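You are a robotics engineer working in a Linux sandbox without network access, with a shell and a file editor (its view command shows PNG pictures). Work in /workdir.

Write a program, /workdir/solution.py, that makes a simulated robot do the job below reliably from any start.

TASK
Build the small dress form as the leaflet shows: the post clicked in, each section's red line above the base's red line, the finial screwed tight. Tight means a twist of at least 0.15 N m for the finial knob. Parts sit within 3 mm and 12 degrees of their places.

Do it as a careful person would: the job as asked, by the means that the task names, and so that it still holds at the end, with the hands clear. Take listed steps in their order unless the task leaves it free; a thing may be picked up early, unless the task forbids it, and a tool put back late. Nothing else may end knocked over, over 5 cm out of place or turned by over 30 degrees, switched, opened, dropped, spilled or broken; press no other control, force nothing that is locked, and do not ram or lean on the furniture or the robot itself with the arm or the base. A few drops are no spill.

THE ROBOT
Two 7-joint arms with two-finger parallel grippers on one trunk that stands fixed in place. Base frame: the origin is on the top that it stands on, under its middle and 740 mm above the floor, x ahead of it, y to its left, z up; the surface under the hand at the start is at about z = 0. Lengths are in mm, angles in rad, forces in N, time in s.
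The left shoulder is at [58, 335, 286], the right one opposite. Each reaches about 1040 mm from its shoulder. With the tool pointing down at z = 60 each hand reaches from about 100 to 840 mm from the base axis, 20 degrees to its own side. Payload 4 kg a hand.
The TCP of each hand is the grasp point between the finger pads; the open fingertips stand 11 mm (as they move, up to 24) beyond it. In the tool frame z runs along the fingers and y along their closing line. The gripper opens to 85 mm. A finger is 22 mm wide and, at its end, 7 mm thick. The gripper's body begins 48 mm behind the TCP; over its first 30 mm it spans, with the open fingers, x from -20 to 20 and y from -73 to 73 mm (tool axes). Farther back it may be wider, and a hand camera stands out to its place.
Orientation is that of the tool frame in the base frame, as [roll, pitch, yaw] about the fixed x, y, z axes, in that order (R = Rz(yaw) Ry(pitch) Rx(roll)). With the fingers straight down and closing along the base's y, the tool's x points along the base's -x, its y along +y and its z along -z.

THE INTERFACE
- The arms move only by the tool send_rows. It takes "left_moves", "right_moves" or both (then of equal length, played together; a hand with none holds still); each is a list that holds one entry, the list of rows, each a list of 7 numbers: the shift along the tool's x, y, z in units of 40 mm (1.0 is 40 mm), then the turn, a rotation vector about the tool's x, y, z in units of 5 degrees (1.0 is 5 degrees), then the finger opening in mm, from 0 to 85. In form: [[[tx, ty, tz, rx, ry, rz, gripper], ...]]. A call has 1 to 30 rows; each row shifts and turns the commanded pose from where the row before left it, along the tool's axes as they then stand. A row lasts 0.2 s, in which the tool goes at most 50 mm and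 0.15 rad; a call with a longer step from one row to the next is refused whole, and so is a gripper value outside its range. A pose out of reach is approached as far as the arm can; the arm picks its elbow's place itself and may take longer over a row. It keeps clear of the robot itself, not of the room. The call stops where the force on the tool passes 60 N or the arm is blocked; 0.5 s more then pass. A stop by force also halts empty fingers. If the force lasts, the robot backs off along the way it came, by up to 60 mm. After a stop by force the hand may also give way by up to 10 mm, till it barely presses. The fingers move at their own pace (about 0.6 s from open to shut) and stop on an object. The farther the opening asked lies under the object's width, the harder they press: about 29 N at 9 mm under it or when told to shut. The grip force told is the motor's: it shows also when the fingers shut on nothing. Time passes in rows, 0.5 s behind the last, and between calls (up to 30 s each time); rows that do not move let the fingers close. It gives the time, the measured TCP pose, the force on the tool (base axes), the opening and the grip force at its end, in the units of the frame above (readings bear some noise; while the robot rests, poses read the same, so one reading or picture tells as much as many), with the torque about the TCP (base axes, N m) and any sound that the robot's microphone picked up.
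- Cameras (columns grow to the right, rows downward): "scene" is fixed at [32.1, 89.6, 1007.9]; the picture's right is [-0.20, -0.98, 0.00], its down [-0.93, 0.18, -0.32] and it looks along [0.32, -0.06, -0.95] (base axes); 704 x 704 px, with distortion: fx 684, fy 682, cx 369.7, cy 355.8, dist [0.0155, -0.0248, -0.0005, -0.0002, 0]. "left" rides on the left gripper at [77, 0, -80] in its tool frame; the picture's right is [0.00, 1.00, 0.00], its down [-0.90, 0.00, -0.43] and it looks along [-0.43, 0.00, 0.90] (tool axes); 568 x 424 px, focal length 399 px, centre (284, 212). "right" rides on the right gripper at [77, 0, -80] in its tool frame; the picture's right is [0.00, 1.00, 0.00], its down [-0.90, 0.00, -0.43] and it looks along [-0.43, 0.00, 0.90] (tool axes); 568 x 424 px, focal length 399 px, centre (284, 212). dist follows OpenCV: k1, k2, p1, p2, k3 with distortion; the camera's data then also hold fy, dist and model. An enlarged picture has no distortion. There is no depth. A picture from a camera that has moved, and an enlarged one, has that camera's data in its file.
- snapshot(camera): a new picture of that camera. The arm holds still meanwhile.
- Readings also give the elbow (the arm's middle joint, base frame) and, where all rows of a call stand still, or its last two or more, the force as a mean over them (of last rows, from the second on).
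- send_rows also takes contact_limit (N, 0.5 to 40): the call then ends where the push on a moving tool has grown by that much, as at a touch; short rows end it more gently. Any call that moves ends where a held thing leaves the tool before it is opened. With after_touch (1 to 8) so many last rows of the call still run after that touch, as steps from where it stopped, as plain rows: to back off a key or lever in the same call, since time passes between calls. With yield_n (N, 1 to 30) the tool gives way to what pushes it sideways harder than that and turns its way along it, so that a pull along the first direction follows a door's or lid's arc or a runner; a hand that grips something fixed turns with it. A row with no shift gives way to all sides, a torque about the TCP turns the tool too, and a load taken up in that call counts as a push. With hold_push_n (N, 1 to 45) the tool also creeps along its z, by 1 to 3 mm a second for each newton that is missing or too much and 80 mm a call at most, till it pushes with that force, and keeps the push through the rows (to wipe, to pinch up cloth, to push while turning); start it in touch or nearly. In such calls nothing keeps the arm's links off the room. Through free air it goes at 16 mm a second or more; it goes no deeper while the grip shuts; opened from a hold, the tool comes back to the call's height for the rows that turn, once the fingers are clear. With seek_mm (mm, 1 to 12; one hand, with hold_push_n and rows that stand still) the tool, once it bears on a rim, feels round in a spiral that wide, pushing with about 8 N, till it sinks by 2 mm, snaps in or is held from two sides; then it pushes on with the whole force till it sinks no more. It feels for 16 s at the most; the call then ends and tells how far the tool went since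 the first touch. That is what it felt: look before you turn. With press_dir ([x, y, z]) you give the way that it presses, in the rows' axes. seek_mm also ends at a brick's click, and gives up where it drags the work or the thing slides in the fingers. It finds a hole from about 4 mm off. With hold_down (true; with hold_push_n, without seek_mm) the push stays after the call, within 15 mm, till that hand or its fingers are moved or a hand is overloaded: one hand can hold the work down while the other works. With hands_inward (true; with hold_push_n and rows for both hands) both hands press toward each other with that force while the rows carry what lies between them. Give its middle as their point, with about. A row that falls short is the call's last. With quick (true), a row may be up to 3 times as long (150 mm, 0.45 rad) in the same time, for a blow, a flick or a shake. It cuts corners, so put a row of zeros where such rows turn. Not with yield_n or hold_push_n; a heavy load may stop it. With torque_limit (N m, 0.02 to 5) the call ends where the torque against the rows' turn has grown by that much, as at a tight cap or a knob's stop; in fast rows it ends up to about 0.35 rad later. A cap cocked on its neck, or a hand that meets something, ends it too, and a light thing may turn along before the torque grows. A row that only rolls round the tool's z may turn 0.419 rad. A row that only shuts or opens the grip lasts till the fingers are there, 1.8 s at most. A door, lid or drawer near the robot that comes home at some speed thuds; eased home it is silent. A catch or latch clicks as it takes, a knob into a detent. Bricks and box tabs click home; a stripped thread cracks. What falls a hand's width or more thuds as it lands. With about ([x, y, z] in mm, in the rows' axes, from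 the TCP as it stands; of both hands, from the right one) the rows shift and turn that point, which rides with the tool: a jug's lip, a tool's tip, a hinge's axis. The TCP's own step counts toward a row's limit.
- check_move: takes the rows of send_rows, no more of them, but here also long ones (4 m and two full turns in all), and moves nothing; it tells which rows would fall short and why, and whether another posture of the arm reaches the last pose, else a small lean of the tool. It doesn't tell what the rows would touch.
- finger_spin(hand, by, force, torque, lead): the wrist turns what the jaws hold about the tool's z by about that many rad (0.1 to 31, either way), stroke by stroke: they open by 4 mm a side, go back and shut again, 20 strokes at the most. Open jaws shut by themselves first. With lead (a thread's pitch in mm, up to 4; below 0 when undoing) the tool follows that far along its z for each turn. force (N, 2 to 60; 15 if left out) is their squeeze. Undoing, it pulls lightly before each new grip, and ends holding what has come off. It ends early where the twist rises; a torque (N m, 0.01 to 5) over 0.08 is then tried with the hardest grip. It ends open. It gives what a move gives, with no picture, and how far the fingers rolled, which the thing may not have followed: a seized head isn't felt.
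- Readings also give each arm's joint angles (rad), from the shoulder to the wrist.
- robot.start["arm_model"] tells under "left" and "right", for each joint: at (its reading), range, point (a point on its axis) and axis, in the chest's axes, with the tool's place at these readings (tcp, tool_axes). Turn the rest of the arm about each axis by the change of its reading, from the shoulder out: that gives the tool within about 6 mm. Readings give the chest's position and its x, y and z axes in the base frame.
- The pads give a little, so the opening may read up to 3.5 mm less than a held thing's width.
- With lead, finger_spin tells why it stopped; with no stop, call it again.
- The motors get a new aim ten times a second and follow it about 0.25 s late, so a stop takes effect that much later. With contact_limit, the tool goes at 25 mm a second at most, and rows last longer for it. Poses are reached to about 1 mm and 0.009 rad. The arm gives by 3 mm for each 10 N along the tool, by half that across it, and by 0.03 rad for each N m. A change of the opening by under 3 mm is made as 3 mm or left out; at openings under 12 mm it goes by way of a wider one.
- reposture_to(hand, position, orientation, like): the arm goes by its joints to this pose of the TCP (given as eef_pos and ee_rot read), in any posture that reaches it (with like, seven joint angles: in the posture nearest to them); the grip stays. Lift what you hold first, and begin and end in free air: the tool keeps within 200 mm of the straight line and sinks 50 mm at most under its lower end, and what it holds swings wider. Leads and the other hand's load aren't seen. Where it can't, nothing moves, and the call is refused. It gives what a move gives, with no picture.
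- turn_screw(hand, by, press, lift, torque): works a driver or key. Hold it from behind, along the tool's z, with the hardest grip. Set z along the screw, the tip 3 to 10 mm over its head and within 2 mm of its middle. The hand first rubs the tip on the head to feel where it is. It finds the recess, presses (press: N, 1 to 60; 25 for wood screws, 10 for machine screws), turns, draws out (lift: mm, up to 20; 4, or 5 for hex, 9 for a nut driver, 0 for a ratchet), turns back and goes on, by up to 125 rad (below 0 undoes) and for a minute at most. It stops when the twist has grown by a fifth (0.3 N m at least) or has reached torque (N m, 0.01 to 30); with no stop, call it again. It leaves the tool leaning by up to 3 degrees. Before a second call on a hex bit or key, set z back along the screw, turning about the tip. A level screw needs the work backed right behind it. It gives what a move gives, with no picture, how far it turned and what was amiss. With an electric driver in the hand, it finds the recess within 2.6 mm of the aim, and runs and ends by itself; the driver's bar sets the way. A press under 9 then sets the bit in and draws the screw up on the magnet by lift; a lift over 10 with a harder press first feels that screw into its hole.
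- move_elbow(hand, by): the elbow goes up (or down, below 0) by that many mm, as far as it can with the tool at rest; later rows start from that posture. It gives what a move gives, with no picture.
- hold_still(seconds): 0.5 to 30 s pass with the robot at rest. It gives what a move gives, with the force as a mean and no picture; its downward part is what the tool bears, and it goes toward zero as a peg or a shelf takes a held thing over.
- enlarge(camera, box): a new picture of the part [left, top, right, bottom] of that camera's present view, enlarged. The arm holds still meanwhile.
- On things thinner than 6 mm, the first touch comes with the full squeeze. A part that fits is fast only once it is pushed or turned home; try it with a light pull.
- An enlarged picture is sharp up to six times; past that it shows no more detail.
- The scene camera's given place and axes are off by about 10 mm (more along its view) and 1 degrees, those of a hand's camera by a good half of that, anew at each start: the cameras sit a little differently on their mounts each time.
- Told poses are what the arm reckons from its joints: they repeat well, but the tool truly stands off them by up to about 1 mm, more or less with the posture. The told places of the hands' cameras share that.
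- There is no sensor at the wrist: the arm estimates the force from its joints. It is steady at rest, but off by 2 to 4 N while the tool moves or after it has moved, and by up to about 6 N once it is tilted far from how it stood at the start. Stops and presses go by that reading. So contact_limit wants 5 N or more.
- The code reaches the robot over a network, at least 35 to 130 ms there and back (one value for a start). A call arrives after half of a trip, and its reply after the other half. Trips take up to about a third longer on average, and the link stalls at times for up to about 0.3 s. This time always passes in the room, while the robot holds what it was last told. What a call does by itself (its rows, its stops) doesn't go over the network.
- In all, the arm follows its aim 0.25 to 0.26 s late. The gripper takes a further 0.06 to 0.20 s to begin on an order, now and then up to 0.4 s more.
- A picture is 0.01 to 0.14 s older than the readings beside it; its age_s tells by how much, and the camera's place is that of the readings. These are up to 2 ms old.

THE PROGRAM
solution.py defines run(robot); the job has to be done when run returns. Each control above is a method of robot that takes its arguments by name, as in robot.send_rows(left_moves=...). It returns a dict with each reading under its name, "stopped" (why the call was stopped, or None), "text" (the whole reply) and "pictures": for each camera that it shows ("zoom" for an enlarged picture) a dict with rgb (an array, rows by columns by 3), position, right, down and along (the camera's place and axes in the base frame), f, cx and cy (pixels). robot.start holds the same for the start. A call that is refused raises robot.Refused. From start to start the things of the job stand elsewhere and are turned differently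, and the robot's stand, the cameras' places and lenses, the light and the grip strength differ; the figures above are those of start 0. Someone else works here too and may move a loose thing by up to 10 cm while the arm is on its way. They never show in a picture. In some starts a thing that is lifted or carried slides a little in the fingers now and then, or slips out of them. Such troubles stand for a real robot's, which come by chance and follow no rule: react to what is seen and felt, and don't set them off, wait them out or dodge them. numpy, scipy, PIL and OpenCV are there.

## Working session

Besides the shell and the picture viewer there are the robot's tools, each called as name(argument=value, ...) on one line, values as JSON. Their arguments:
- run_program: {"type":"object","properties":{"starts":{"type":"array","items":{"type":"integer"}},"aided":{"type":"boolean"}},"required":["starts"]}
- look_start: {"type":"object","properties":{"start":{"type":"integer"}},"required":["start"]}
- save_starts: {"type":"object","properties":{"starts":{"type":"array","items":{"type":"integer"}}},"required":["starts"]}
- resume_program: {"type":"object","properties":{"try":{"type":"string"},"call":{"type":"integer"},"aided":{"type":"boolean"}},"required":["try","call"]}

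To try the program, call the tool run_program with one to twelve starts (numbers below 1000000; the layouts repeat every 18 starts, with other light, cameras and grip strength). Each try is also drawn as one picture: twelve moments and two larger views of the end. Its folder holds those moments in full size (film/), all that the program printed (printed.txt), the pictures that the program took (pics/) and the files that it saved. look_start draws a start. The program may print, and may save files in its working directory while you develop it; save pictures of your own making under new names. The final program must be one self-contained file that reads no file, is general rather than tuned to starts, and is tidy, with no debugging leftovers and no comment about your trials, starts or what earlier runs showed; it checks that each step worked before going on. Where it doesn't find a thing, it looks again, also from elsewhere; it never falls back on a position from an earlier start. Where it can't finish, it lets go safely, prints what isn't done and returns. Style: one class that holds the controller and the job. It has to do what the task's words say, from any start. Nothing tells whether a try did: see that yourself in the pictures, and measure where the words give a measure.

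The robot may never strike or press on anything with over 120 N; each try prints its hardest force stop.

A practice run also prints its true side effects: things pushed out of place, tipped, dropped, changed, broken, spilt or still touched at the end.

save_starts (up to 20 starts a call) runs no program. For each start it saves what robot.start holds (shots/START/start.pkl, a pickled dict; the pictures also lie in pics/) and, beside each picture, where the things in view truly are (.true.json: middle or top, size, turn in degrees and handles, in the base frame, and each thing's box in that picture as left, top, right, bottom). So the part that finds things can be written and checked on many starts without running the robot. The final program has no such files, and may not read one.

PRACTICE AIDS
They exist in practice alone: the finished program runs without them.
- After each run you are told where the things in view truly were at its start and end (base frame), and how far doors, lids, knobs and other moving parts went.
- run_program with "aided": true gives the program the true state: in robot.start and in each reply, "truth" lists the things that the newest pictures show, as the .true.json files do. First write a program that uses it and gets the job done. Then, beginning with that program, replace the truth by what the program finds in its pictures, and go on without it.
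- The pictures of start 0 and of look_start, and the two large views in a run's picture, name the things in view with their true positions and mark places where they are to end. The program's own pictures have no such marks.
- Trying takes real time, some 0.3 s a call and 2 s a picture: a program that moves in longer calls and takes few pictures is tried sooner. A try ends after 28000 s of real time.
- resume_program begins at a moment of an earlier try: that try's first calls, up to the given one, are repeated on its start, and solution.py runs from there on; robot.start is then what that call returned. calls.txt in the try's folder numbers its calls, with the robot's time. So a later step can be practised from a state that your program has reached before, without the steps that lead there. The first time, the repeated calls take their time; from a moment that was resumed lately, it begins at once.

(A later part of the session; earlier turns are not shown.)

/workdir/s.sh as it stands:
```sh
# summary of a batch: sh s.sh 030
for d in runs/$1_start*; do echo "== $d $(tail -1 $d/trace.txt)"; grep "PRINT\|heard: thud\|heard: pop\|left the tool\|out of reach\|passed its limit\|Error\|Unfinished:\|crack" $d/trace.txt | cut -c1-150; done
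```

run_program(starts=[69,70,71,72,73,74,75,76,77,78,79,80])

```text
start 69: the program ran to its end; ended at 1584 s after 633 calls; force stops 0; side effects: none; picture: runs/049_start69/film.png
truly, at the start (base frame, mm): dress form base middle [342.0, -41.0, 14.0], turned -89.0 degrees; hip section middle [175.0, 272.0, 29.0], turned 133.0 degrees; waist section middle [400.0, 167.0, 32.0], turned 79.0 degrees; bust section middle [168.0, 161.0, 26.0], turned -17.0 degrees; shoulder section middle [373.0, 314.0, 33.0], turned 141.0 degrees; neck disc middle [206.0, -159.0, 14.0], turned 171.0 degrees; form post middle [320.0, -301.0, 27.0], turned -5.0 degrees; finial knob middle [200.0, -361.0, 22.0], turned -37.0 degrees; dress form leaflet middle [558.0, -51.0, 133.0], turned -93.0 degrees; torso parts board middle [300.0, 222.0, 5.0], turned -90.0 degrees; blue sample shorts middle [299.0, 493.0, 31.0], its own corners (two of the hem, then the upper outer ends) [[258.0, 453.0, 1.0], [385.0, 481.0, 2.0], [349.0, 530.0, 2.0], [214.0, 540.0, 1.0]], the middle of its top edge [303.0, 601.0, 4.0], 23% lying open; post parts board middle [275.0, -296.0, 14.0], turned -95.0 degrees
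truly, at the end (base frame, mm): dress form base middle [342.0, -41.0, 14.0], turned -88.0 degrees; hip section middle [343.0, -41.0, 77.0], turned -87.0 degrees; waist section middle [342.0, -41.0, 122.0], turned -89.0 degrees; bust section middle [339.0, -42.0, 165.0], turned -89.0 degrees; shoulder section middle [341.0, -41.0, 210.0], turned -91.0 degrees; neck disc middle [341.0, -41.0, 239.0], turned -157.0 degrees; finial knob middle [342.0, -41.0, 261.0], turned -31.0 degrees; blue sample shorts middle [299.0, 493.0, 31.0], its own corners (two of the hem, then the upper outer ends) [[258.0, 453.0, 1.0], [385.0, 481.0, 2.0], [349.0, 530.0, 2.0], [214.0, 540.0, 1.0]], the middle of its top edge [303.0, 601.0, 4.0], 23% lying open

start 70: the program ran to its end; ended at 1437 s after 572 calls; force stops 0; side effects: none; picture: runs/049_start70/film.png
truly, at the start (base frame, mm): dress form base middle [366.0, -93.0, 14.0], turned -6.0 degrees; hip section middle [208.0, 254.0, 29.0], turned 48.0 degrees; waist section middle [376.0, 156.0, 32.0], turned -52.0 degrees; bust section middle [247.0, 100.0, 30.0], turned 40.0 degrees; shoulder section middle [433.0, 286.0, 33.0], turned 27.0 degrees; neck disc middle [253.0, -321.0, 14.0], turned 48.0 degrees; form post middle [385.0, -358.0, 27.0], turned 3.0 degrees; finial knob middle [434.0, -356.0, 22.0], turned -99.0 degrees; torso parts board middle [328.0, 160.0, 5.0], turned -92.0 degrees; dress form leaflet middle [605.0, -121.0, 133.0], turned -93.0 degrees; blue sample shorts middle [350.0, 443.0, 31.0], its own corners (two of the hem, then the upper outer ends) [[308.0, 403.0, 1.0], [435.0, 431.0, 2.0], [400.0, 480.0, 2.0], [264.0, 490.0, 1.0]], the middle of its top edge [353.0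, 551.0, 4.0], 23% lying open; post parts board middle [340.0, -360.0, 14.0], turned -87.0 degrees
truly, at the end (base frame, mm): dress form base middle [364.0, -93.0, 14.0], turned -7.0 degrees; hip section middle [364.0, -92.0, 77.0], turned -7.0 degrees; waist section middle [364.0, -94.0, 122.0], turned -6.0 degrees; bust section middle [364.0, -96.0, 165.0], turned -5.0 degrees; shoulder section middle [365.0, -94.0, 210.0], turned -6.0 degrees; neck disc middle [365.0, -94.0, 239.0], turned 160.0 degrees; form post middle [364.0, -93.0, 132.0], turned 174.0 degrees; finial knob middle [364.0, -93.0, 261.0], turned -124.0 degrees; blue sample shorts middle [350.0, 443.0, 31.0], its own corners (two of the hem, then the upper outer ends) [[308.0, 403.0, 1.0], [435.0, 431.0, 2.0], [400.0, 480.0, 2.0], [264.0, 490.0, 1.0]], the middle of its top edge [353.0, 551.0, 4.0], 23% lying open; post parts board middle [340.0, -360.0, 14.0], turned -87.0 degrees

start 71: the program ran to its end; ended at 2641 s after 1093 calls; force stops 0; side effects: none; picture: runs/049_start71/film.png
truly, at the start (base frame, mm): dress form base middle [279.0, -25.0, 14.0], turned -91.0 degrees; hip section middle [248.0, 335.0, 32.0], turned -119.0 degrees; waist section middle [358.0, 153.0, 32.0], turned -113.0 degrees; bust section middle [172.0, 184.0, 26.0], turned -50.0 degrees; shoulder section middle [396.0, 292.0, 33.0], turned -92.0 degrees; neck disc middle [262.0, -292.0, 14.0], turned -16.0 degrees; form post middle [341.0, -288.0, 27.0], turned -1.0 degrees; finial knob middle [274.0, -400.0, 22.0], turned 21.0 degrees; dress form leaflet middle [559.0, -56.0, 133.0], turned -90.0 degrees; torso parts board middle [314.0, 229.0, 5.0], turned -98.0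 degrees; post parts board middle [296.0, -287.0, 14.0], turned -91.0 degrees; blue sample shorts middle [300.0, 493.0, 31.0], its own corners (two of the hem, then the upper outer ends) [[258.0, 453.0, 1.0], [385.0, 481.0, 2.0], [350.0, 530.0, 2.0], [214.0, 540.0, 1.0]], the middle of its top edge [303.0, 601.0, 4.0], 23% lying open
truly, at the end (base frame, mm): dress form base middle [279.0, -24.0, 14.0], turned -91.0 degrees; hip section middle [281.0, -24.0, 77.0], turned -93.0 degrees; waist section middle [279.0, -24.0, 122.0], turned -91.0 degrees; bust section middle [276.0, -23.0, 165.0], turned -93.0 degrees; shoulder section middle [278.0, -24.0, 210.0], turned -92.0 degrees; neck disc middle [278.0, -24.0, 239.0], turned -14.0 degrees; finial knob middle [279.0, -24.0, 261.0], turned 103.0 degrees; blue sample shorts middle [300.0, 493.0, 31.0], its own corners (two of the hem, then the upper outer ends) [[258.0, 453.0, 1.0], [385.0, 481.0, 2.0], [350.0, 530.0, 2.0], [214.0, 540.0, 1.0]], the middle of its top edge [303.0, 601.0, 4.0], 23% lying open

start 72: the program ran to its end; ended at 1540 s after 591 calls; force stops 0; side effects: none; picture: runs/049_start72/film.png
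truly, at the start (base frame, mm): dress form base middle [397.0, 10.0, 14.0], turned 89.0 degrees; hip section middle [248.0, 357.0, 31.0], turned 27.0 degrees; waist section middle [417.0, 219.0, 32.0], turned -106.0 degrees; bust section middle [292.0, 233.0, 30.0], turned 61.0 degrees; shoulder section middle [490.0, 341.0, 30.0], turned 113.0 degrees; neck disc middle [276.0, -205.0, 14.0], turned 70.0 degrees; form post middle [407.0, -278.0, 27.0], turned -1.0 degrees; finial knob middle [332.0, -269.0, 22.0], turned 151.0 degrees; dress form leaflet middle [608.0, -21.0, 133.0], turned -87.0 degrees; torso parts board middle [363.0, 288.0, 5.0], turned -91.0 degrees; post parts board middle [362.0, -277.0, 14.0], turned -91.0 degrees; blue sample shorts middle [350.0, 543.0, 31.0], its own corners (two of the hem, then the upper outer ends) [[308.0, 503.0, 1.0], [435.0, 531.0, 2.0], [400.0, 580.0, 2.0], [264.0, 590.0, 1.0]], the middle of its top edge [353.0, 651.0, 4.0], 23% lying open
truly, at the end (base frame, mm): dress form base middle [397.0, 10.0, 14.0], turned 89.0 degrees; hip section middle [396.0, 9.0, 77.0], turned 88.0 degrees; waist section middle [397.0, 10.0, 122.0], turned 88.0 degrees; bust section middle [400.0, 10.0, 165.0], turned 86.0 degrees; shoulder section middle [398.0, 10.0, 210.0], turned 86.0 degrees; neck disc middle [398.0, 10.0, 239.0], turned 59.0 degrees; form post middle [397.0, 10.0, 132.0], turned 86.0 degrees; finial knob middle [397.0, 10.0, 261.0], turned 151.0 degrees; blue sample shorts middle [350.0, 543.0, 31.0], its own corners (two of the hem, then the upper outer ends) [[308.0, 503.0, 1.0], [435.0, 531.0, 2.0], [400.0, 580.0, 2.0], [264.0, 590.0, 1.0]], the middle of its top edge [353.0, 651.0, 4.0], 23% lying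 open

start 73: the program ran to its end; ended at 1664 s after 653 calls; force stops 0; side effects: none; picture: runs/049_start73/film.png
truly, at the start (base frame, mm): dress form base middle [320.0, -50.0, 14.0], turned -94.0 degrees; hip section middle [194.0, 261.0, 32.0], turned 128.0 degrees; waist section middle [453.0, 209.0, 23.0], turned -98.0 degrees; bust section middle [191.0, 141.0, 30.0], turned -112.0 degrees; shoulder section middle [393.0, 322.0, 30.0], turned 122.0 degrees; neck disc middle [304.0, -376.0, 14.0], turned -88.0 degrees; form post middle [360.0, -335.0, 27.0], turned 0.0 degrees; finial knob middle [240.0, -379.0, 22.0], turned 68.0 degrees; dress form leaflet middle [542.0, -107.0, 133.0], turned -91.0 degrees; torso parts board middle [276.0, 195.0, 5.0], turned -85.0 degrees; post parts board middle [315.0, -335.0, 14.0], turned -90.0 degrees; blue sample shorts middle [299.0, 493.0, 31.0], its own corners (two of the hem, then the upper outer ends) [[258.0, 453.0, 1.0], [385.0, 481.0, 2.0], [349.0, 530.0, 2.0], [214.0, 540.0, 1.0]], the middle of its top edge [303.0, 601.0, 4.0], 23% lying open
truly, at the end (base frame, mm): dress form base middle [321.0, -50.0, 14.0], turned -94.0 degrees; hip section middle [322.0, -50.0, 77.0], turned -96.0 degrees; waist section middle [320.0, -50.0, 122.0], turned -98.0 degrees; bust section middle [319.0, -50.0, 165.0], turned -96.0 degrees; shoulder section middle [321.0, -50.0, 210.0], turned -98.0 degrees; neck disc middle [321.0, -50.0, 239.0], turned -171.0 degrees; finial knob middle [321.0, -50.0, 261.0], turned -77.0 degrees; blue sample shorts middle [299.0, 493.0, 31.0], its own corners (two of the hem, then the upper outer ends) [[258.0, 453.0, 1.0], [385.0, 481.0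, 2.0], [349.0, 530.0, 2.0], [214.0, 540.0, 1.0]], the middle of its top edge [303.0, 601.0, 4.0], 23% lying open

start 74: the program ran to its end; ended at 1995 s after 858 calls; force stops 0; side effects: none; picture: runs/049_start74/film.png
truly, at the start (base frame, mm): dress form base middle [391.0, -39.0, 14.0], turned 100.0 degrees; hip section middle [232.0, 346.0, 32.0], turned 146.0 degrees; waist section middle [444.0, 199.0, 32.0], turned 62.0 degrees; bust section middle [242.0, 214.0, 30.0], turned -137.0 degrees; shoulder section middle [417.0, 325.0, 33.0], turned -112.0 degrees; neck disc middle [309.0, -418.0, 14.0], turned 29.0 degrees; form post middle [403.0, -296.0, 27.0], turned 6.0 degrees; finial knob middle [272.0, -297.0, 22.0], turned -18.0 degrees; dress form leaflet middle [618.0, -55.0, 133.0], turned -89.0 degrees; torso parts board middle [344.0, 221.0, 5.0], turned -86.0 degrees; post parts board middle [358.0, -300.0, 14.0], turned -84.0 degrees; blue sample shorts middle [350.0, 493.0, 31.0], its own corners (two of the hem, then the upper outer ends) [[308.0, 453.0, 1.0], [435.0, 481.0, 2.0], [400.0, 530.0, 2.0], [264.0, 540.0, 1.0]], the middle of its top edge [353.0, 601.0, 4.0], 23% lying open
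truly, at the end (base frame, mm): dress form base middle [392.0, -39.0, 14.0], turned 100.0 degrees; hip section middle [390.0, -39.0, 77.0], turned 98.0 degrees; waist section middle [391.0, -39.0, 122.0], turned 97.0 degrees; bust section middle [394.0, -39.0, 165.0], turned 96.0 degrees; shoulder section middle [392.0, -39.0, 210.0], turned 96.0 degrees; neck disc middle [392.0, -38.0, 239.0], turned 14.0 degrees; form post middle [392.0, -39.0, 132.0], turned 98.0 degrees; finial knob middle [392.0, -39.0, 261.0], turned -52.0 degrees; blue sample shorts middle [350.0, 493.0, 31.0], its own corners (two of the hem, then the upper outer ends) [[308.0, 453.0, 1.0], [435.0, 481.0, 2.0], [400.0, 530.0, 2.0], [264.0, 540.0, 1.0]], the middle of its top edge [353.0, 601.0, 4.0], 23% lying open

start 75: the program ran to its end; ended at 1837 s after 776 calls; force stops 0; side effects: none; picture: runs/049_start75/film.png
truly, at the start (base frame, mm): dress form base middle [221.0, -95.0, 14.0], turned 166.0 degrees; hip section middle [214.0, 281.0, 32.0], turned -2.0 degrees; waist section middle [316.0, 118.0, 32.0], turned -99.0 degrees; bust section middle [201.0, 90.0, 30.0], turned -25.0 degrees; shoulder section middle [351.0, 247.0, 33.0], turned 17.0 degrees; neck disc middle [212.0, -306.0, 14.0], turned 145.0 degrees; form post middle [275.0, -344.0, 27.0], turned 1.0 degrees; finial knob middle [171.0, -444.0, 22.0], turned 145.0 degrees; dress form leaflet middle [484.0, -108.0, 133.0], turned -88.0 degrees; torso parts board middle [252.0, 160.0, 5.0], turned -90.0 degrees; post parts board middle [230.0, -345.0, 14.0], turned -89.0 degrees; blue sample shorts middle [249.0, 443.0, 31.0], its own corners (two of the hem, then the upper outer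 ends) [[208.0, 403.0, 1.0], [335.0, 431.0, 2.0], [300.0, 480.0, 2.0], [164.0, 490.0, 1.0]], the middle of its top edge [253.0, 551.0, 4.0], 23% lying open
truly, at the end (base frame, mm): dress form base middle [221.0, -95.0, 14.0], turned 166.0 degrees; hip section middle [220.0, -96.0, 77.0], turned 165.0 degrees; waist section middle [222.0, -95.0, 122.0], turned 164.0 degrees; bust section middle [222.0, -92.0, 165.0], turned 164.0 degrees; shoulder section middle [221.0, -95.0, 210.0], turned 165.0 degrees; neck disc middle [222.0, -95.0, 239.0], turned 171.0 degrees; finial knob middle [221.0, -95.0, 261.0], turned 173.0 degrees; blue sample shorts middle [249.0, 443.0, 31.0], its own corners (two of the hem, then the upper outer ends) [[208.0, 403.0, 1.0], [335.0, 431.0, 2.0], [300.0, 480.0, 2.0], [164.0, 490.0, 1.0]], the middle of its top edge [253.0, 551.0, 4.0], 23% lying open; post parts board middle [230.0, -345.0, 14.0], turned -89.0 degrees

start 76: the program ran to its end; ended at 1683 s after 696 calls; force stops 0; side effects: none; picture: runs/049_start76/film.png
truly, at the start (base frame, mm): dress form base middle [356.0, -33.0, 14.0], turned -102.0 degrees; hip section middle [203.0, 288.0, 32.0], turned 80.0 degrees; waist section middle [369.0, 165.0, 32.0], turned -99.0 degrees; bust section middle [194.0, 169.0, 29.0], turned -178.0 degrees; shoulder section middle [402.0, 292.0, 33.0], turned -7.0 degrees; neck disc middle [218.0, -180.0, 14.0], turned -25.0 degrees; form post middle [321.0, -329.0, 27.0], turned -10.0 degrees; finial knob middle [452.0, -384.0, 14.0], turned 23.0 degrees; dress form leaflet middle [568.0, -55.0, 133.0], turned -89.0 degrees; torso parts board middle [307.0, 227.0, 5.0], turned -84.0 degrees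; post parts board middle [277.0, -321.0, 14.0], turned -100.0 degrees; blue sample shorts middle [299.0, 493.0, 31.0], its own corners (two of the hem, then the upper outer ends) [[258.0, 453.0, 1.0], [385.0, 481.0, 2.0], [349.0, 530.0, 2.0], [214.0, 540.0, 1.0]], the middle of its top edge [303.0, 601.0, 4.0], 23% lying open
truly, at the end (base frame, mm): dress form base middle [356.0, -33.0, 14.0], turned -102.0 degrees; hip section middle [357.0, -33.0, 77.0], turned -102.0 degrees; waist section middle [356.0, -33.0, 122.0], turned -99.0 degrees; bust section middle [353.0, -32.0, 165.0], turned -101.0 degrees; shoulder section middle [355.0, -32.0, 210.0], turned -102.0 degrees; neck disc middle [356.0, -32.0, 239.0], turned -24.0 degrees; form post middle [356.0, -33.0, 132.0], turned 78.0 degrees; finial knob middle [356.0, -33.0, 261.0], turned 107.0 degrees; blue sample shorts middle [299.0, 493.0, 31.0], its own corners (two of the hem, then the upper outer ends) [[258.0, 453.0, 1.0], [385.0, 481.0, 2.0], [349.0, 530.0, 2.0], [214.0, 540.0, 1.0]], the middle of its top edge [303.0, 601.0, 4.0], 23% lying open

start 77: the program ran to its end; ended at 2042 s after 823 calls; force stops 0; side effects: none; picture: runs/049_start77/film.png
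truly, at the start (base frame, mm): dress form base middle [198.0, -42.0, 14.0], turned -164.0 degrees; hip section middle [228.0, 337.0, 32.0], turned 61.0 degrees; waist section middle [289.0, 147.0, 32.0], turned -50.0 degrees; bust section middle [182.0, 150.0, 30.0], turned 75.0 degrees; shoulder section middle [376.0, 286.0, 31.0], turned -153.0 degrees; neck disc middle [170.0, -382.0, 11.0], turned 93.0 degrees; form post middle [328.0, -333.0, 27.0], turned -6.0 degrees; finial knob middle [198.0, -320.0, 22.0], turned 26.0 degrees; dress form leaflet middle [518.0, -34.0, 133.0], turned -90.0 degrees; post parts board middle [283.0, -329.0, 14.0], turned -96.0 degrees; torso parts board middle [252.0, 210.0, 5.0], turned -90.0 degrees
truly, at the end (base frame, mm): dress form base middle [198.0, -42.0, 14.0], turned -164.0 degrees; hip section middle [198.0, -43.0, 77.0], turned -166.0 degrees; waist section middle [198.0, -42.0, 122.0], turned -166.0 degrees; bust section middle [198.0, -39.0, 165.0], turned -165.0 degrees; shoulder section middle [198.0, -42.0, 210.0], turned -162.0 degrees; neck disc middle [199.0, -42.0, 239.0], turned 136.0 degrees; finial knob middle [198.0, -42.0, 261.0], turned 1.0 degrees; blue sample shorts middle [250.0, 493.0, 31.0], its own corners (two of the hem, then the upper outer ends) [[208.0, 453.0, 1.0], [335.0, 481.0, 2.0], [300.0, 530.0, 2.0], [164.0, 540.0, 1.0]], the middle of its top edge [253.0, 601.0, 4.0], 23% lying open; post parts board middle [283.0, -329.0, 14.0], turned -96.0 degrees

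start 78: the program ran to its end; ended at 1538 s after 629 calls; force stops 0; side effects: none; picture: runs/049_start78/film.png
truly, at the start (base frame, mm): dress form base middle [370.0, 59.0, 14.0], turned -98.0 degrees; hip section middle [304.0, 313.0, 32.0], turned -101.0 degrees; waist section middle [402.0, 250.0, 32.0], turned 24.0 degrees; bust section middle [210.0, 267.0, 26.0], turned -115.0 degrees; shoulder section middle [463.0, 372.0, 31.0], turned 4.0 degrees; neck disc middle [452.0, -66.0, 12.0], turned -66.0 degrees; form post middle [411.0, -199.0, 27.0], turned 9.0 degrees; finial knob middle [289.0, -325.0, 22.0], turned 85.0 degrees; dress form leaflet middle [609.0, 70.0, 133.0], turned -87.0 degrees; post parts board middle [366.0, -206.0, 14.0], turned -81.0 degrees; torso parts board middle [340.0, 298.0, 5.0], turned -90.0 degrees; blue sample shorts middle [350.0, 593.0, 31.0], its own corners (two of the hem, then the upper outer ends) [[308.0, 553.0, 1.0], [435.0, 581.0, 2.0], [400.0, 630.0, 2.0], [264.0, 640.0, 1.0]], the middle of its top edge [353.0, 701.0, 4.0], 23% lying open
truly, at the end (base frame, mm): dress form base middle [370.0, 59.0, 14.0], turned -99.0 degrees; hip section middle [372.0, 59.0, 77.0], turned -101.0 degrees; waist section middle [370.0, 59.0, 122.0], turned -102.0 degrees; bust section middle [367.0, 60.0, 165.0], turned -102.0 degrees; shoulder section middle [369.0, 59.0, 210.0], turned -101.0 degrees; neck disc middle [370.0, 60.0, 239.0], turned -55.0 degrees; form post middle [370.0, 59.0, 132.0], turned 79.0 degrees; finial knob middle [370.0, 59.0, 261.0], turned -54.0 degrees; blue sample shorts middle [350.0, 593.0, 31.0], its own corners (two of the hem, then the upper outer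 ends) [[308.0, 553.0, 1.0], [435.0, 581.0, 2.0], [400.0, 630.0, 2.0], [264.0, 640.0, 1.0]], the middle of its top edge [353.0, 701.0, 4.0], 23% lying open

start 79: the program ran to its end; ended at 1543 s after 652 calls; force stops 0; side effects: none; picture: runs/049_start79/film.png
truly, at the start (base frame, mm): dress form base middle [319.0, 8.0, 14.0], turned -97.0 degrees; hip section middle [333.0, 249.0, 32.0], turned 84.0 degrees; waist section middle [426.0, 203.0, 29.0], turned 98.0 degrees; bust section middle [166.0, 201.0, 26.0], turned -19.0 degrees; shoulder section middle [340.0, 358.0, 33.0], turned 97.0 degrees; neck disc middle [299.0, -209.0, 14.0], turned -74.0 degrees; form post middle [347.0, -240.0, 27.0], turned 0.0 degrees; finial knob middle [149.0, -182.0, 13.0], turned 113.0 degrees; dress form leaflet middle [562.0, 10.0, 133.0], turned -90.0 degrees; torso parts board middle [302.0, 260.0, 5.0], turned -90.0 degrees; blue sample shorts middle [299.0, 543.0, 31.0], its own corners (two of the hem, then the upper outer ends) [[258.0, 503.0, 1.0], [385.0, 531.0, 2.0], [349.0, 580.0, 2.0], [214.0, 590.0, 1.0]], the middle of its top edge [303.0, 651.0, 4.0], 23% lying open; post parts board middle [302.0, -240.0, 14.0], turned -90.0 degrees
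truly, at the end (base frame, mm): dress form base middle [319.0, 8.0, 14.0], turned -97.0 degrees; hip section middle [320.0, 8.0, 77.0], turned -99.0 degrees; waist section middle [319.0, 8.0, 122.0], turned -100.0 degrees; bust section middle [316.0, 9.0, 165.0], turned -99.0 degrees; shoulder section middle [318.0, 9.0, 210.0], turned -100.0 degrees; neck disc middle [318.0, 8.0, 239.0], turned -6.0 degrees; finial knob middle [319.0, 8.0, 261.0], turned 139.0 degrees; blue sample shorts middle [299.0, 543.0, 31.0], its own corners (two of the hem, then the upper outer ends) [[258.0, 503.0, 1.0], [385.0, 531.0, 2.0], [349.0, 580.0, 2.0], [214.0, 590.0, 1.0]], the middle of its top edge [303.0, 651.0, 4.0], 23% lying open

start 80: the program ran to its end; ended at 1479 s after 619 calls; force stops 0; side effects: none; picture: runs/049_start80/film.png
truly, at the start (base frame, mm): dress form base middle [215.0, 55.0, 14.0], turned 165.0 degrees; hip section middle [187.0, 439.0, 32.0], turned -38.0 degrees; waist section middle [332.0, 260.0, 32.0], turned 20.0 degrees; bust section middle [200.0, 261.0, 30.0], turned -29.0 degrees; shoulder section middle [410.0, 388.0, 24.0], turned 141.0 degrees; neck disc middle [218.0, -160.0, 14.0], turned -104.0 degrees; form post middle [297.0, -190.0, 27.0], turned 0.0 degrees; finial knob middle [158.0, -173.0, 22.0], turned -118.0 degrees; dress form leaflet middle [514.0, 76.0, 133.0], turned -89.0 degrees; blue sample shorts middle [250.0, 593.0, 31.0], its own corners (two of the hem, then the upper outer ends) [[208.0, 553.0, 1.0], [335.0, 581.0, 2.0], [300.0, 630.0, 2.0], [164.0, 640.0, 1.0]], the middle of its top edge [253.0, 701.0, 4.0], 23% lying open; post parts board middle [252.0, -190.0, 14.0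], turned -90.0 degrees; torso parts board middle [256.0, 329.0, 5.0], turned -94.0 degrees
truly, at the end (base frame, mm): dress form base middle [215.0, 55.0, 14.0], turned 165.0 degrees; hip section middle [215.0, 54.0, 77.0], turned 165.0 degrees; waist section middle [215.0, 54.0, 122.0], turned 163.0 degrees; bust section middle [215.0, 57.0, 165.0], turned 165.0 degrees; shoulder section middle [215.0, 55.0, 210.0], turned 164.0 degrees; neck disc middle [215.0, 54.0, 239.0], turned -77.0 degrees; finial knob middle [215.0, 55.0, 261.0], turned 37.0 degrees; blue sample shorts middle [250.0, 593.0, 31.0], its own corners (two of the hem, then the upper outer ends) [[208.0, 553.0, 1.0], [335.0, 581.0, 2.0], [300.0, 630.0, 2.0], [164.0, 640.0, 1.0]], the middle of its top edge [253.0, 701.0, 4.0], 23% lying open; torso parts board middle [256.0, 329.0, 5.0], turned -94.0 degrees
```

```bash
cd /workdir; sh s.sh 049; grep -h "finger_spin" runs/049_start*/trace.txt | cut -c1-150 | awk '{$1="";$2="";$3="";$4=""; print}' | paste - - - - | sed 's/fingers rolled: //g; s/stopped: the twist at the wrist rose to the torque asked for/ROSE/g' | cut -c1-200
```

```text
== runs/049_start69 END calls 633 t 1584.0 cpu 239 ['post', 'hip', 'waist', 'bust', 'shoulder', 'disc', 'finial']
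PRINT The dress form is built.
== runs/049_start70 END calls 572 t 1436.6 cpu 200 ['post', 'hip', 'waist', 'bust', 'shoulder', 'disc', 'finial']
PRINT The dress form is built.
== runs/049_start71 END calls 1093 t 2640.8 cpu 581 ['post', 'hip', 'waist', 'bust', 'shoulder', 'disc', 'finial']
     ! 489 995.0 send_rows ['stopped in row 3 (left hand): the held thing left the tool; the commanded pose is now the measured one']
PRINT disc: it slipped out of the fingers; trying again
PRINT finial: it is no longer where it was; trying again
     ! 666 1375.0 send_rows ['stopped in row 5 (left hand): the held thing left the tool; the commanded pose is now the measured one']
PRINT finial: it slipped out of the fingers; trying again
     ! 775 1626.5 send_rows ['stopped in row 4 (left hand): the held thing left the tool; the commanded pose is now the measured one']
PRINT finial: it slipped out of the fingers; trying again
     ! 930 1999.1 send_rows ['heard: thud, thud, thud', 'stopped in row 5 (left hand): the held thing left the tool; the commanded pose is now the mea
PRINT finial: it slipped out of the fingers; trying again
PRINT The dress form is built.
== runs/049_start72 END calls 591 t 1539.5 cpu 240 ['post', 'hip', 'waist', 'bust', 'shoulder', 'disc', 'finial']
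PRINT The dress form is built.
== runs/049_start73 END calls 653 t 1664.0 cpu 258 ['post', 'hip', 'waist', 'bust', 'shoulder', 'disc', 'finial']
PRINT hip: it is not seen on the form; trying again
     ! 393 870.8 send_rows ['heard: thud', 'stopped in row 6 (left hand): the held thing left the tool; the commanded pose is now the measured one']
PRINT shoulder: it slipped out of the fingers; trying again
PRINT The dress form is built.
== runs/049_start74 END calls 858 t 1994.4 cpu 439 ['post', 'hip', 'waist', 'bust', 'shoulder', 'disc', 'finial']
     ! 237 485.7 send_rows ['stopped in row 6 (left hand): the held thing left the tool; the commanded pose is now the measured one']
PRINT waist: it slipped out of the fingers; trying again
     ! 304 608.7 send_rows ['stopped in row 4 (left hand): the held thing left the tool; the commanded pose is now the measured one']
PRINT waist: it slipped out of the fingers; trying again
     ! 418 843.3 send_rows ['heard: thud', 'stopped in row 3 (right hand): the held thing left the tool; the commanded pose is now the measured one']
PRINT waist: it slipped out of the fingers; trying again
PRINT The dress form is built.
== runs/049_start75 END calls 776 t 1836.6 cpu 312 ['post', 'hip', 'waist', 'bust', 'shoulder', 'disc', 'finial']
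PRINT The dress form is built.
== runs/049_start76 END calls 696 t 1683.0 cpu 266 ['post', 'hip', 'waist', 'bust', 'shoulder', 'disc', 'finial']
PRINT The dress form is built.
== runs/049_start77 END calls 823 t 2042.4 cpu 332 ['post', 'hip', 'waist', 'bust', 'shoulder', 'disc', 'finial']
PRINT post: there is no view of it; trying again
     ! 317 693.9 send_rows ["right hand out of reach, approached as far as the arm can: row 3 (row 3: the arm would meet the robot's body; short by 3.
PRINT The dress form is built.
== runs/049_start78 END calls 629 t 1538.1 cpu 262 ['post', 'hip', 'waist', 'bust', 'shoulder', 'disc', 'finial']
PRINT The dress form is built.
== runs/049_start79 END calls 652 t 1542.6 cpu 246 ['post', 'hip', 'waist', 'bust', 'shoulder', 'disc', 'finial']
PRINT disc: it is no longer where it was; trying again
PRINT The dress form is built.
== runs/049_start80 END calls 619 t 1478.6 cpu 236 ['post', 'hip', 'waist', 'bust', 'shoulder', 'disc', 'finial']
PRINT The dress form is built.
    ['15.359', 'strokes: 6']	    ['13.265', 'strokes: 5']	    ['8.744', 'strokes: 5', 'ROSE']	    ['0.035', 'strokes: 2', 'ROSE']
    ['16.93', 'strokes: 6']	    ['12.566', 'strokes: 5']	    ['8.43', 'strokes: 5', 'ROSE']	    ['0.279', 'strokes: 2', 'ROSE']
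    ['16.755', 'strokes: 6']	    ['12.566', 'strokes: 5']	    ['8.57', 'strokes: 4', 'stopped: the grip shut on nothing']	    ['0.0', 'strokes: 0', 'stopped: the jaws are shut, and hold nothing']
    ['0.0', 'strokes: 0', 'stopped: the jaws are shut, and hold nothing']	    ['0.0', 'strokes: 0', 'stopped: the jaws are shut, and hold nothing']	    ['1.885', 'strokes: 3', 'ROSE']	    ['0.367', 's
    ['15.533', 'strokes: 6']	    ['13.439', 'strokes: 5']	    ['8.762', 'strokes: 5', 'ROSE']	    ['3.002', 'strokes: 4']
    ['15.533', 'strokes: 6']	    ['12.566', 'strokes: 5']	    ['9.652', 'strokes: 6', 'ROSE']	    ['0.017', 'strokes: 2', 'ROSE']
    ['14.486', 'strokes: 6']	    ['13.265', 'strokes: 5']	    ['10.559', 'strokes: 6', 'ROSE']	    ['0.541', 'strokes: 2', 'ROSE']
    ['15.533', 'strokes: 6']	    ['15.708', 'strokes: 6']	    ['7.208', 'strokes: 5', 'ROSE']	    ['3.002', 'strokes: 3']
    ['16.93', 'strokes: 6']	    ['12.566', 'strokes: 5']	    ['8.762', 'strokes: 5', 'ROSE']	    ['0.192', 'strokes: 2', 'ROSE']
    ['14.835', 'strokes: 6']	    ['13.439', 'strokes: 5']	    ['9.652', 'strokes: 6', 'ROSE']	    ['3.002', 'strokes: 3']
    ['14.661', 'strokes: 6']	    ['13.788', 'strokes: 5']	    ['9.652', 'strokes: 6', 'ROSE']	    ['3.002', 'strokes: 3']
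    ['15.184', 'strokes: 6']	    ['13.439', 'strokes: 5']	    ['9.652', 'strokes: 6', 'ROSE']	    ['0.035', 'strokes: 2', 'ROSE']
    ['15.184', 'strokes: 6']	    ['15.882', 'strokes: 6']	    ['6.964', 'strokes: 5', 'ROSE']	    ['0.035', 'strokes: 2', 'ROSE']
```

```bash
cd /workdir; awk '/install finial/,0' runs/049_start71/trace.txt | grep -v "rec \|survey\|way " | cut -c1-190 | tail -105
```

```text
     ! 896 1909.7 send_rows ['stopped in row 8 (right hand): contact']
    steer False [ 236. -164.    4.] [0.  0.  5.8] [3.2, 0.0, 1.8]
    release [ 236.  -164.     9.8] [3.2, 0.0, 1.8]
  plan left y0 L0 [ 0.  0. 28.] w 26.7 45 None
[900 t1919] take left finial . . 30.19999999999999
    fit 96 approach finial 2 0.89 [-2.01  0.11 -1.05 -0.14  0.11 -0.  ] [ 236.9 -165.8   24.9] tilt 0.2 yaw 120.0
    fit 97 approach finial 4 0.89 [0.04 0.03 0.04 0.03 0.06 0.  ] [ 236.9 -165.8   24.9] tilt 0.2 yaw 120.0
    jaws 0 26.2 24.9
    fit 98 check_hold finial 1 0.92 [ 0.17  0.3  -0.1  -0.35  0.12  0.  ] [ 237.3 -165.9   85.2] tilt 0.3 yaw 120.4
[919 t1977] bring . 30.19999999999999 .
    carry len 880 chord 253 z [ 96. 302.] max 326 joints 9.3
     ! 930 1999.1 send_rows ['heard: thud, thud, thud', 'stopped in row 5 (left hand): the held thing left the tool; the commanded pose is now the measured one']
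PRINT finial: it slipped out of the fingers; trying again
[930 t1999] recover finial
    fit 99 recover base 2 0.67 [-0.38 -0.84  0.82  0.   -0.   -0.05] [278.2 -24.4  14.8] tilt 0.0 yaw -90.5
[937 t2011] locate finial
    fit 100 locate finial 2 0.27 [-0.64  2.93 -1.96  4.78  0.33 -0.03] [281.  -23.8 258.8] tilt 4.8 yaw -90.5
    fit 102 locate finial 2 0.25 [ 1.48 -1.03  1.1   5.55  1.89 -0.  ] [277.  -25.9 266.9] tilt 5.9 yaw -90.4
   -> locate False
[945 t2031] search ['finial'] [ 223. -146.  301.]
   -> search True
  plan right y0 L65 [-17.   0.  29.] w 26.7 45 [396. 172.  26.] tilt 0.0 yaw 90.0
[960 t2069] take right finial . . 60
    fit 104 approach finial 2 0.88 [ 0.08 -0.16  0.3   0.42  0.08  0.  ] [430.1 163.1  13.7] tilt 79.8 yaw 139.3
    fit 105 approach finial 4 0.87 [ 0.07  0.02 -0.11 -0.07  0.06 -0.  ] [430.3 163.1  13.6] tilt 80.1 yaw 138.5
    jaws 0 26.9 24.5
    fit 106 check_hold finial 1 0.92 [ 0.32  0.04 -0.58 -0.06 -0.01 -0.  ] [430.6 162.6  74.6] tilt 80.4 yaw 137.8
[977 t2117] bring . 60
    carry len 63 chord 27 z [93. 98.] max 102 joints 4.8
   -> bring .
    fit 107 check_hold finial 1 0.95 [ 0.47  0.13 -0.77 -0.19 -0.07  0.  ] [394.8 172.2  85.4] tilt 0.3 yaw 90.2
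[988 t2133] set_down .
    steer True [396. 172.  14.] [ 0.  0. -0.] [-0.8, 1.1, 0.0]
     ! 990 2139.4 send_rows ['stopped in row 11 (right hand): contact']
     ! 992 2142.5 send_rows ['stopped in row 8 (right hand): contact']
    steer False [396. 172.   4.] [0.  0.  4.8] [-1.2, -2.3, 1.3]
    release [396.   172.     8.78] [-1.2, -2.3, 1.3]
  plan right y0 L0 [ 0.  0. 28.] w 26.7 45 None
[998 t2156] take right finial . . 30.19999999999999
    fit 108 approach finial 2 0.91 [ 0.05 -1.14 -0.35  0.01 -0.57  0.  ] [397.1 172.   25.7] tilt 0.6 yaw 90.0
    fit 109 approach finial 4 0.88 [0.06 0.01 0.14 0.03 0.18 0.  ] [397.  172.2  26.2] tilt 0.3 yaw 90.0
    jaws 0 26.2 24.5
    fit 110 check_hold finial 1 0.44 [ 1.21 -0.02 -0.83  2.16 -1.84 -0.  ] [397.1 173.3  85.7] tilt 3.0 yaw 90.1
[1015 t2208] bring . 30.19999999999999 .
    carry len 351 chord 308 z [ 99. 302.] max 312 joints 5.7
   -> bring .
[1021 t2221] line_up .
    fit 111 line_up post 2 0.85 [ 0.97  0.7   0.88 -0.    0.    0.  ] [278.9 -25.4 132.9] tilt 0.0 yaw -90.5
    fit 113 hold_in finial 2 0.80 [ 2.48 -0.58 -7.62  2.35  0.66  0.25] [278.9 -21.9 283.4] tilt 2.4 yaw 89.8
    steer True [278.91 -25.36 274.  ] [0. 0. 0.] [-0.9, -0.5, -0.1]
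    fit 115 line_up post 2 0.86 [-0.33  0.3   0.83 -0.   -0.   -0.  ] [279.2 -25.  132.8] tilt 0.0 yaw -90.5
    fit 117 hold_in finial 2 0.80 [ 0.27  0.01 -0.59  0.6  -0.02 -0.  ] [278.9 -25.1 290.4] tilt 0.6 yaw 89.5
    steer True [279.21 -25.03 274.  ] [0. 0. 0.] [-0.5, 0.3, 0.0]
    steer True [279.21 -25.03 257.  ] [0. 0. 0.] [0.0, 0.1, -0.4]
   -> line_up True
[1043 t2282] screw
     ! 1044 2284.8 send_rows ['stopped in row 9 (right hand): contact']
     ! 1046 2287.1 send_rows ['stopped in row 5 (right hand): contact']
    steer False [279.21 -25.03 245.8 ] [0. 0. 8.] [-1.9, 1.0, -0.4]
     ! 1047 2304.3 send_rows ['the right tool went since the first touch: [1.7, 0.2, 0.3]']
    press (8,) {'seek_mm': 3} [281.27 -24.83 250.57] 6.8 [-5.9, -2.1, 9.4]
    fit 119 check_hold finial 1 0.88 [ 0.67  0.73 -0.4  -0.12 -0.19  0.  ] [280.1 -24.6 267.3] tilt 0.4 yaw 88.9
[1048 t2304] spin right 25 0.21
     ! 1049 2377.0 finger_spin ['fingers rolled: 16.755', 'strokes: 6']
   -> spin False
[1049 t2377] spin right 25 0.21
     ! 1050 2442.2 finger_spin ['fingers rolled: 12.566', 'strokes: 5']
   -> spin False
[1050 t2442] spin right 25 0.21
     ! 1051 2500.5 finger_spin ['fingers rolled: 8.57', 'strokes: 4', 'stopped: the grip shut on nothing']
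   -> spin False
[1051 t2500] spin right 25 0.21
     ! 1052 2502.6 finger_spin ['fingers rolled: 0.0', 'strokes: 0', 'stopped: the jaws are shut, and hold nothing']
   -> spin False
[1052 t2503] spin right 25 0.21
     ! 1053 2504.6 finger_spin ['fingers rolled: 0.0', 'strokes: 0', 'stopped: the jaws are shut, and hold nothing']
   -> spin False
[1053 t2505] spin right 3 0.3
     ! 1054 2506.7 finger_spin ['fingers rolled: 0.0', 'strokes: 0', 'stopped: the jaws are shut, and hold nothing']
   -> spin False
   -> screw True
    release [280.44 -26.27 265.96] [-0.5, -1.0, 1.5]
[1056 t2510] locate finial
    fit 120 locate finial 2 0.77 [-0.96  0.31  0.77  1.94 -0.02  0.  ] [279.5 -24.1 261.6] tilt 1.9 yaw -90.5
   -> locate True
  plan right y0 L0 [ 0.  0. 28.] w 26.7 45 None
[1066 t2538] take right finial . . 30.19999999999999
    fit 122 approach finial 2 0.91 [-0.85  1.2  -0.86  1.36  3.44  0.  ] [278.3 -24.8 260.7] tilt 3.5 yaw 89.4
    fit 123 approach finial 4 0.87 [ 0.03 -0.01  0.1  -0.1  -0.28 -0.  ] [278.3 -24.7 260.9] tilt 3.4 yaw 89.4
    jaws 0 26.2 24.6
[1080 t2583] screw
[1080 t2583] spin right 25 0.21
     ! 1081 2600.1 finger_spin ['fingers rolled: 1.885', 'strokes: 3', 'stopped: the twist at the wrist rose to the torque asked for']
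   -> spin True
[1081 t2600] spin right 3 0.3
     ! 1082 2613.0 finger_spin ['fingers rolled: 0.367', 'strokes: 2', 'stopped: the twist at the wrist rose to the torque asked for']
   -> spin True
   -> screw True
    release [279.03 -24.37 243.94] [-0.1, 0.4, 1.0]
[1084 t2616] locate finial
    fit 124 locate finial 2 0.79 [-0.88  0.26  0.21  1.72  0.1  -0.  ] [279.4 -24.2 261. ] tilt 1.7 yaw -90.5
   -> locate True
TRUE finial [] want [279.2 -25.  260.8] tilt 0.0 yaw -90.5
PRINT The dress form is built.
END calls 1093 t 2640.8 cpu 581 ['post', 'hip', 'waist', 'bust', 'shoulder', 'disc', 'finial']
```

```bash
cd /workdir; awk '/install hip/,/install waist/' runs/049_start73/trace.txt | cut -c1-190; echo ======; awk '/install post/,/install hip/' runs/049_start77/trace.txt | cut -c1-190 | head -50; grep -n -B8 -A6 "robot's body" runs/049_start77/trace.txt | cut -c1-250
```

```text
[146 t313] install hip
  plan left y180 L-45 [-8.  2. 29.] w 55.0 79 None
[149 t325] take left hip . . 220.2
    fit 9 approach hip 2 0.83 [ 2.43  0.   -0.34 -0.24  0.2   0.05] [194.4 264.   31.4] tilt 0.1 yaw 127.8
    fit 10 approach hip 4 0.82 [-0.06 -0.02  0.03 -0.02  0.07  0.03] [194.3 264.1  31.3] tilt 0.1 yaw 128.0
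    jaws 0 50.3 30.4
    jaws 49.8 52.4 8.3
    fit 11 check_hold hip 1 0.76 [ 0.88  0.73  1.27  0.16 -0.67  1.84] [193.5 263.8  92.8] tilt 0.7 yaw 129.8
[166 t349] bring . 220.2 [0.]
    carry len 627 chord 383 z [ 98. 303.] max 429 joints 9.7
    way left 6 1 3 6.4
   -> bring .
[182 t381] line_up .
    fit 12 line_up post 2 0.67 [ 1.39 -1.35  0.4   0.   -0.   -0.04] [320.4 -50.5 132.4] tilt 0.0 yaw -94.0
    fit 14 hold_in hip 2 0.52 [-1.72  0.26 -2.23  0.62 -6.36 -2.65] [322.2 -47.4 294.3] tilt 6.4 yaw -96.6
    steer True [320.36 -50.53 274.  ] [0. 0. 0.] [0.7, 1.4, -1.2]
    fit 16 line_up post 2 0.64 [-0.06 -0.18 -0.28 -0.   -0.   -0.04] [320.2 -50.5 131.7] tilt 0.0 yaw -94.0
    fit 18 hold_in hip 2 0.50 [-0.4  -0.53 -0.43  0.12  0.26  0.53] [319.9 -50.1 296.1] tilt 0.3 yaw -93.5
    steer True [320.18 -50.46 274.  ] [0. 0. 0.] [1.4, 1.2, -1.5]
    steer True [320.18 -50.46 257.  ] [0. 0. 0.] [-0.8, -0.4, 0.9]
   -> line_up True
[199 t436] thread
    steer True [320.18 -50.46 229.2 ] [0. 0. 0.] [1.7, 0.6, -0.3]
    steer True [320.18 -50.46  58.8 ] [ 0.  0. -0.] [3.0, -1.0, 1.1]
   -> thread True
    release [320.18 -50.46  50.8 ] [2.2, 1.2, 6.6]
[205 t457] locate hip
    fit 20 locate hip 2 0.72 [-0.3   0.1   0.57  0.09  0.29  0.1 ] [320.3 -50.2  76.9] tilt 0.3 yaw -93.9
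    fit 22 locate hip 2 0.72 [-0.3   0.09 -4.43  0.09  0.29  0.1 ] [320.3 -50.2  76.9] tilt 0.3 yaw -93.9
    fit 24 locate hip 2 0.15 [-0.96 -0.77 -0.4  -2.97  2.33 -0.16] [319.5 -49.5 255.3] tilt 3.8 yaw -94.3
    fit 26 locate hip 2 0.12 [-2.28 -1.41 -3.43  0.52 -3.61 -0.03] [318.9 -48.  257.3] tilt 3.6 yaw -94.1
    fit 28 locate hip 2 0.13 [-0.85  0.79 -3.03 -0.64  2.52  2.56] [321.2 -50.1 252.7] tilt 2.6 yaw -111.5
    fit 30 locate hip 2 0.12 [0.83 2.69 0.16 0.31 0.61 6.32] [323.  -50.5 255.9] tilt 0.7 yaw -67.7
   -> locate False
PRINT hip: it is not seen on the form; trying again
[220 t488] recover hip
    fit 32 recover base 2 0.66 [-0.36  0.88  0.2  -0.   -0.    0.03] [321.1 -50.2  14.2] tilt 0.0 yaw -94.0
[230 t513] locate hip
    fit 33 locate hip 2 0.73 [ 0.01 -1.08  0.91  0.1   0.26  0.13] [320.  -50.1  77.2] tilt 0.3 yaw -93.9
   -> locate True
TRUE hip [] want [321.1 -50.2  76.3] tilt 0.0 yaw -94.0
[240 t535] install waist
======
[87 t164] install post
  plan right y90 L-45 [ 0.  9. 89.] w 13.6 32 None
[89 t178] take right post . . 38.0
    fit 0 approach post 2 0.72 [-0.44  1.91  1.34 -0.37  0.06 -1.5 ] [ 327.5 -334.5   28.4] tilt 89.7 yaw -5.7
    fit 1 approach post 4 0.73 [-0.   -0.34 -0.41 -0.08  0.    0.09] [ 327.6 -334.4   28.5] tilt 89.7 yaw -5.7
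    jaws 0 13.9 26.9
    fit 2 check_hold post 1 0.75 [-0.05  0.01 -0.76  0.14 -0.33  0.12] [ 328.1 -334.6   89.3] tilt 89.7 yaw -6.1
[108 t218] bring . 38.0 [0. 4.]
    carry len 923 chord 305 z [ 98. 137.] max 181 joints 18.0
    way right 3 1 5 9.6
   -> bring .
[131 t270] line_up .
    way left 12 None None 7.2
    way left 48 18 4 5.6
    fit 3 line_up base 2 0.72 [0.38 0.45 0.42 0.01 0.   0.08] [198.  -42.4  14.4] tilt 0.0 yaw -163.6
    fit 5 hold_in post 2 0.74 [ -0.67 -12.95  -4.64  11.26  -0.37   0.44] [201.9 -57.1 165.1] tilt 11.3 yaw 16.7
    steer True [197.97 -42.4   48.  ] [ 0.  0. -0.] [2.4, 5.8, -0.3]
     ! refused reposture_to it found no way there; nothing moved
     ! refused reposture_to it found no way there; nothing moved
     ! refused reposture_to it found no way there; nothing moved
    way left 46 1 6 1.9
    way left 45 0 5 0.5
     ! refused reposture_to it found no way there; nothing moved
     ! refused reposture_to it found no way there; nothing moved
PRINT post: there is no view of it; trying again
[161 t356] recover post
[161 t356] put_back
    fit 7 check_hold post 1 0.66 [ 1.2  -1.09 -0.2   0.49  0.25 -0.57] [199.  -44.3 170.2] tilt 0.7 yaw 16.1
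[168 t371] bring . 60 .
    carry len 330 chord 313 z [138. 107.] max 152 joints 8.5
   -> bring .
[180 t392] set_down .
    steer True [ 339.71 -213.03   32.85] [0. 0. 0.] [1.4, -0.8, -1.3]
     ! 182 396.4 send_rows ['stopped in row 6 (right hand): contact']
     ! 184 398.9 send_rows ['stopped in row 6 (right hand): contact']
    steer False [ 339.71 -213.03   22.85] [0.  0.  7.7] [0.9, 0.1, -1.3]
    release [ 339.71 -213.03   30.59] [0.9, 0.1, -1.3]
    fit 8 recover base 2 0.78 [ 0.48 -0.25  0.58 -0.    0.   -0.1 ] [197.4 -42.3  14.6] tilt 0.0 yaw -163.7
[192 t417] locate post
   -> locate False
[194 t423] search ['post'] [ 340. -213.   28.]
[194 t423] survey [ 340. -213.] 0 ['post']
    rec post 3 0.49 [ 327.6 -332.9   26. ] tilt 90.1 yaw -5.8
   -> survey ['post']
   -> search True
  plan right y90 L-45 [ 0.  9. 89.] w 13.6 32 None
[206 t448] take right post . . 38.0
    fit 9 approach post 2 0.72 [ 0.08 -0.22 -0.06 -0.05  0.    0.84] [ 327.7 -332.8   25.8] tilt 90.1 yaw -5.8
    fit 10 approach post 4 0.75 [-0.02 -0.43 -0.19  0.08 -0.01  0.36] [ 327.7 -332.6   24.7] tilt 90.4 yaw -5.9
    jaws 0 13.9 26.9
93-[298 t642] locate post
94-    fit 16 locate post 2 0.72 [ 0.4   0.62  0.65  0.24 -0.02 -2.08] [198.  -41.6 132.7] tilt 0.2 yaw -165.8
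95-   -> locate True
96-TRUE post [] want [198.2 -41.  132. ] tilt 0.0 yaw -163.7
97-[307 t663] install hip
98-  plan right y180 L-38 [-8.  2. 29.] w 55.0 79 None
99-[309 t668] take right hip . . 220.2
100-    way right 5 0 5 0.3
101:     ! 317 693.9 send_rows ["right hand out of reach, approached as far as the arm can: row 3 (row 3: the arm would meet the robot's body; short by 3.0 mm and 0.0 rad)"]
102-    fit 18 approach hip 2 0.83 [-0.64  1.1   0.64  0.31  0.29  0.04] [228.6 336.5  32.3] tilt 0.3 yaw 61.3
103-    fit 19 approach hip 4 0.83 [ 0.27 -0.03 -0.15 -0.04 -0.03  0.02] [228.8 336.8  32.2] tilt 0.3 yaw 61.3
104-    jaws 0 50.5 26.7
105-    jaws 50.0 52.8 6.9
106-    fit 20 check_hold hip 1 0.84 [ 1.67 -0.52 -0.04 -0.54  0.2  -1.16] [229.6 337.4  92.5] tilt 0.4 yaw 60.5
107-[328 t706] bring . 220.2 [0.]
```

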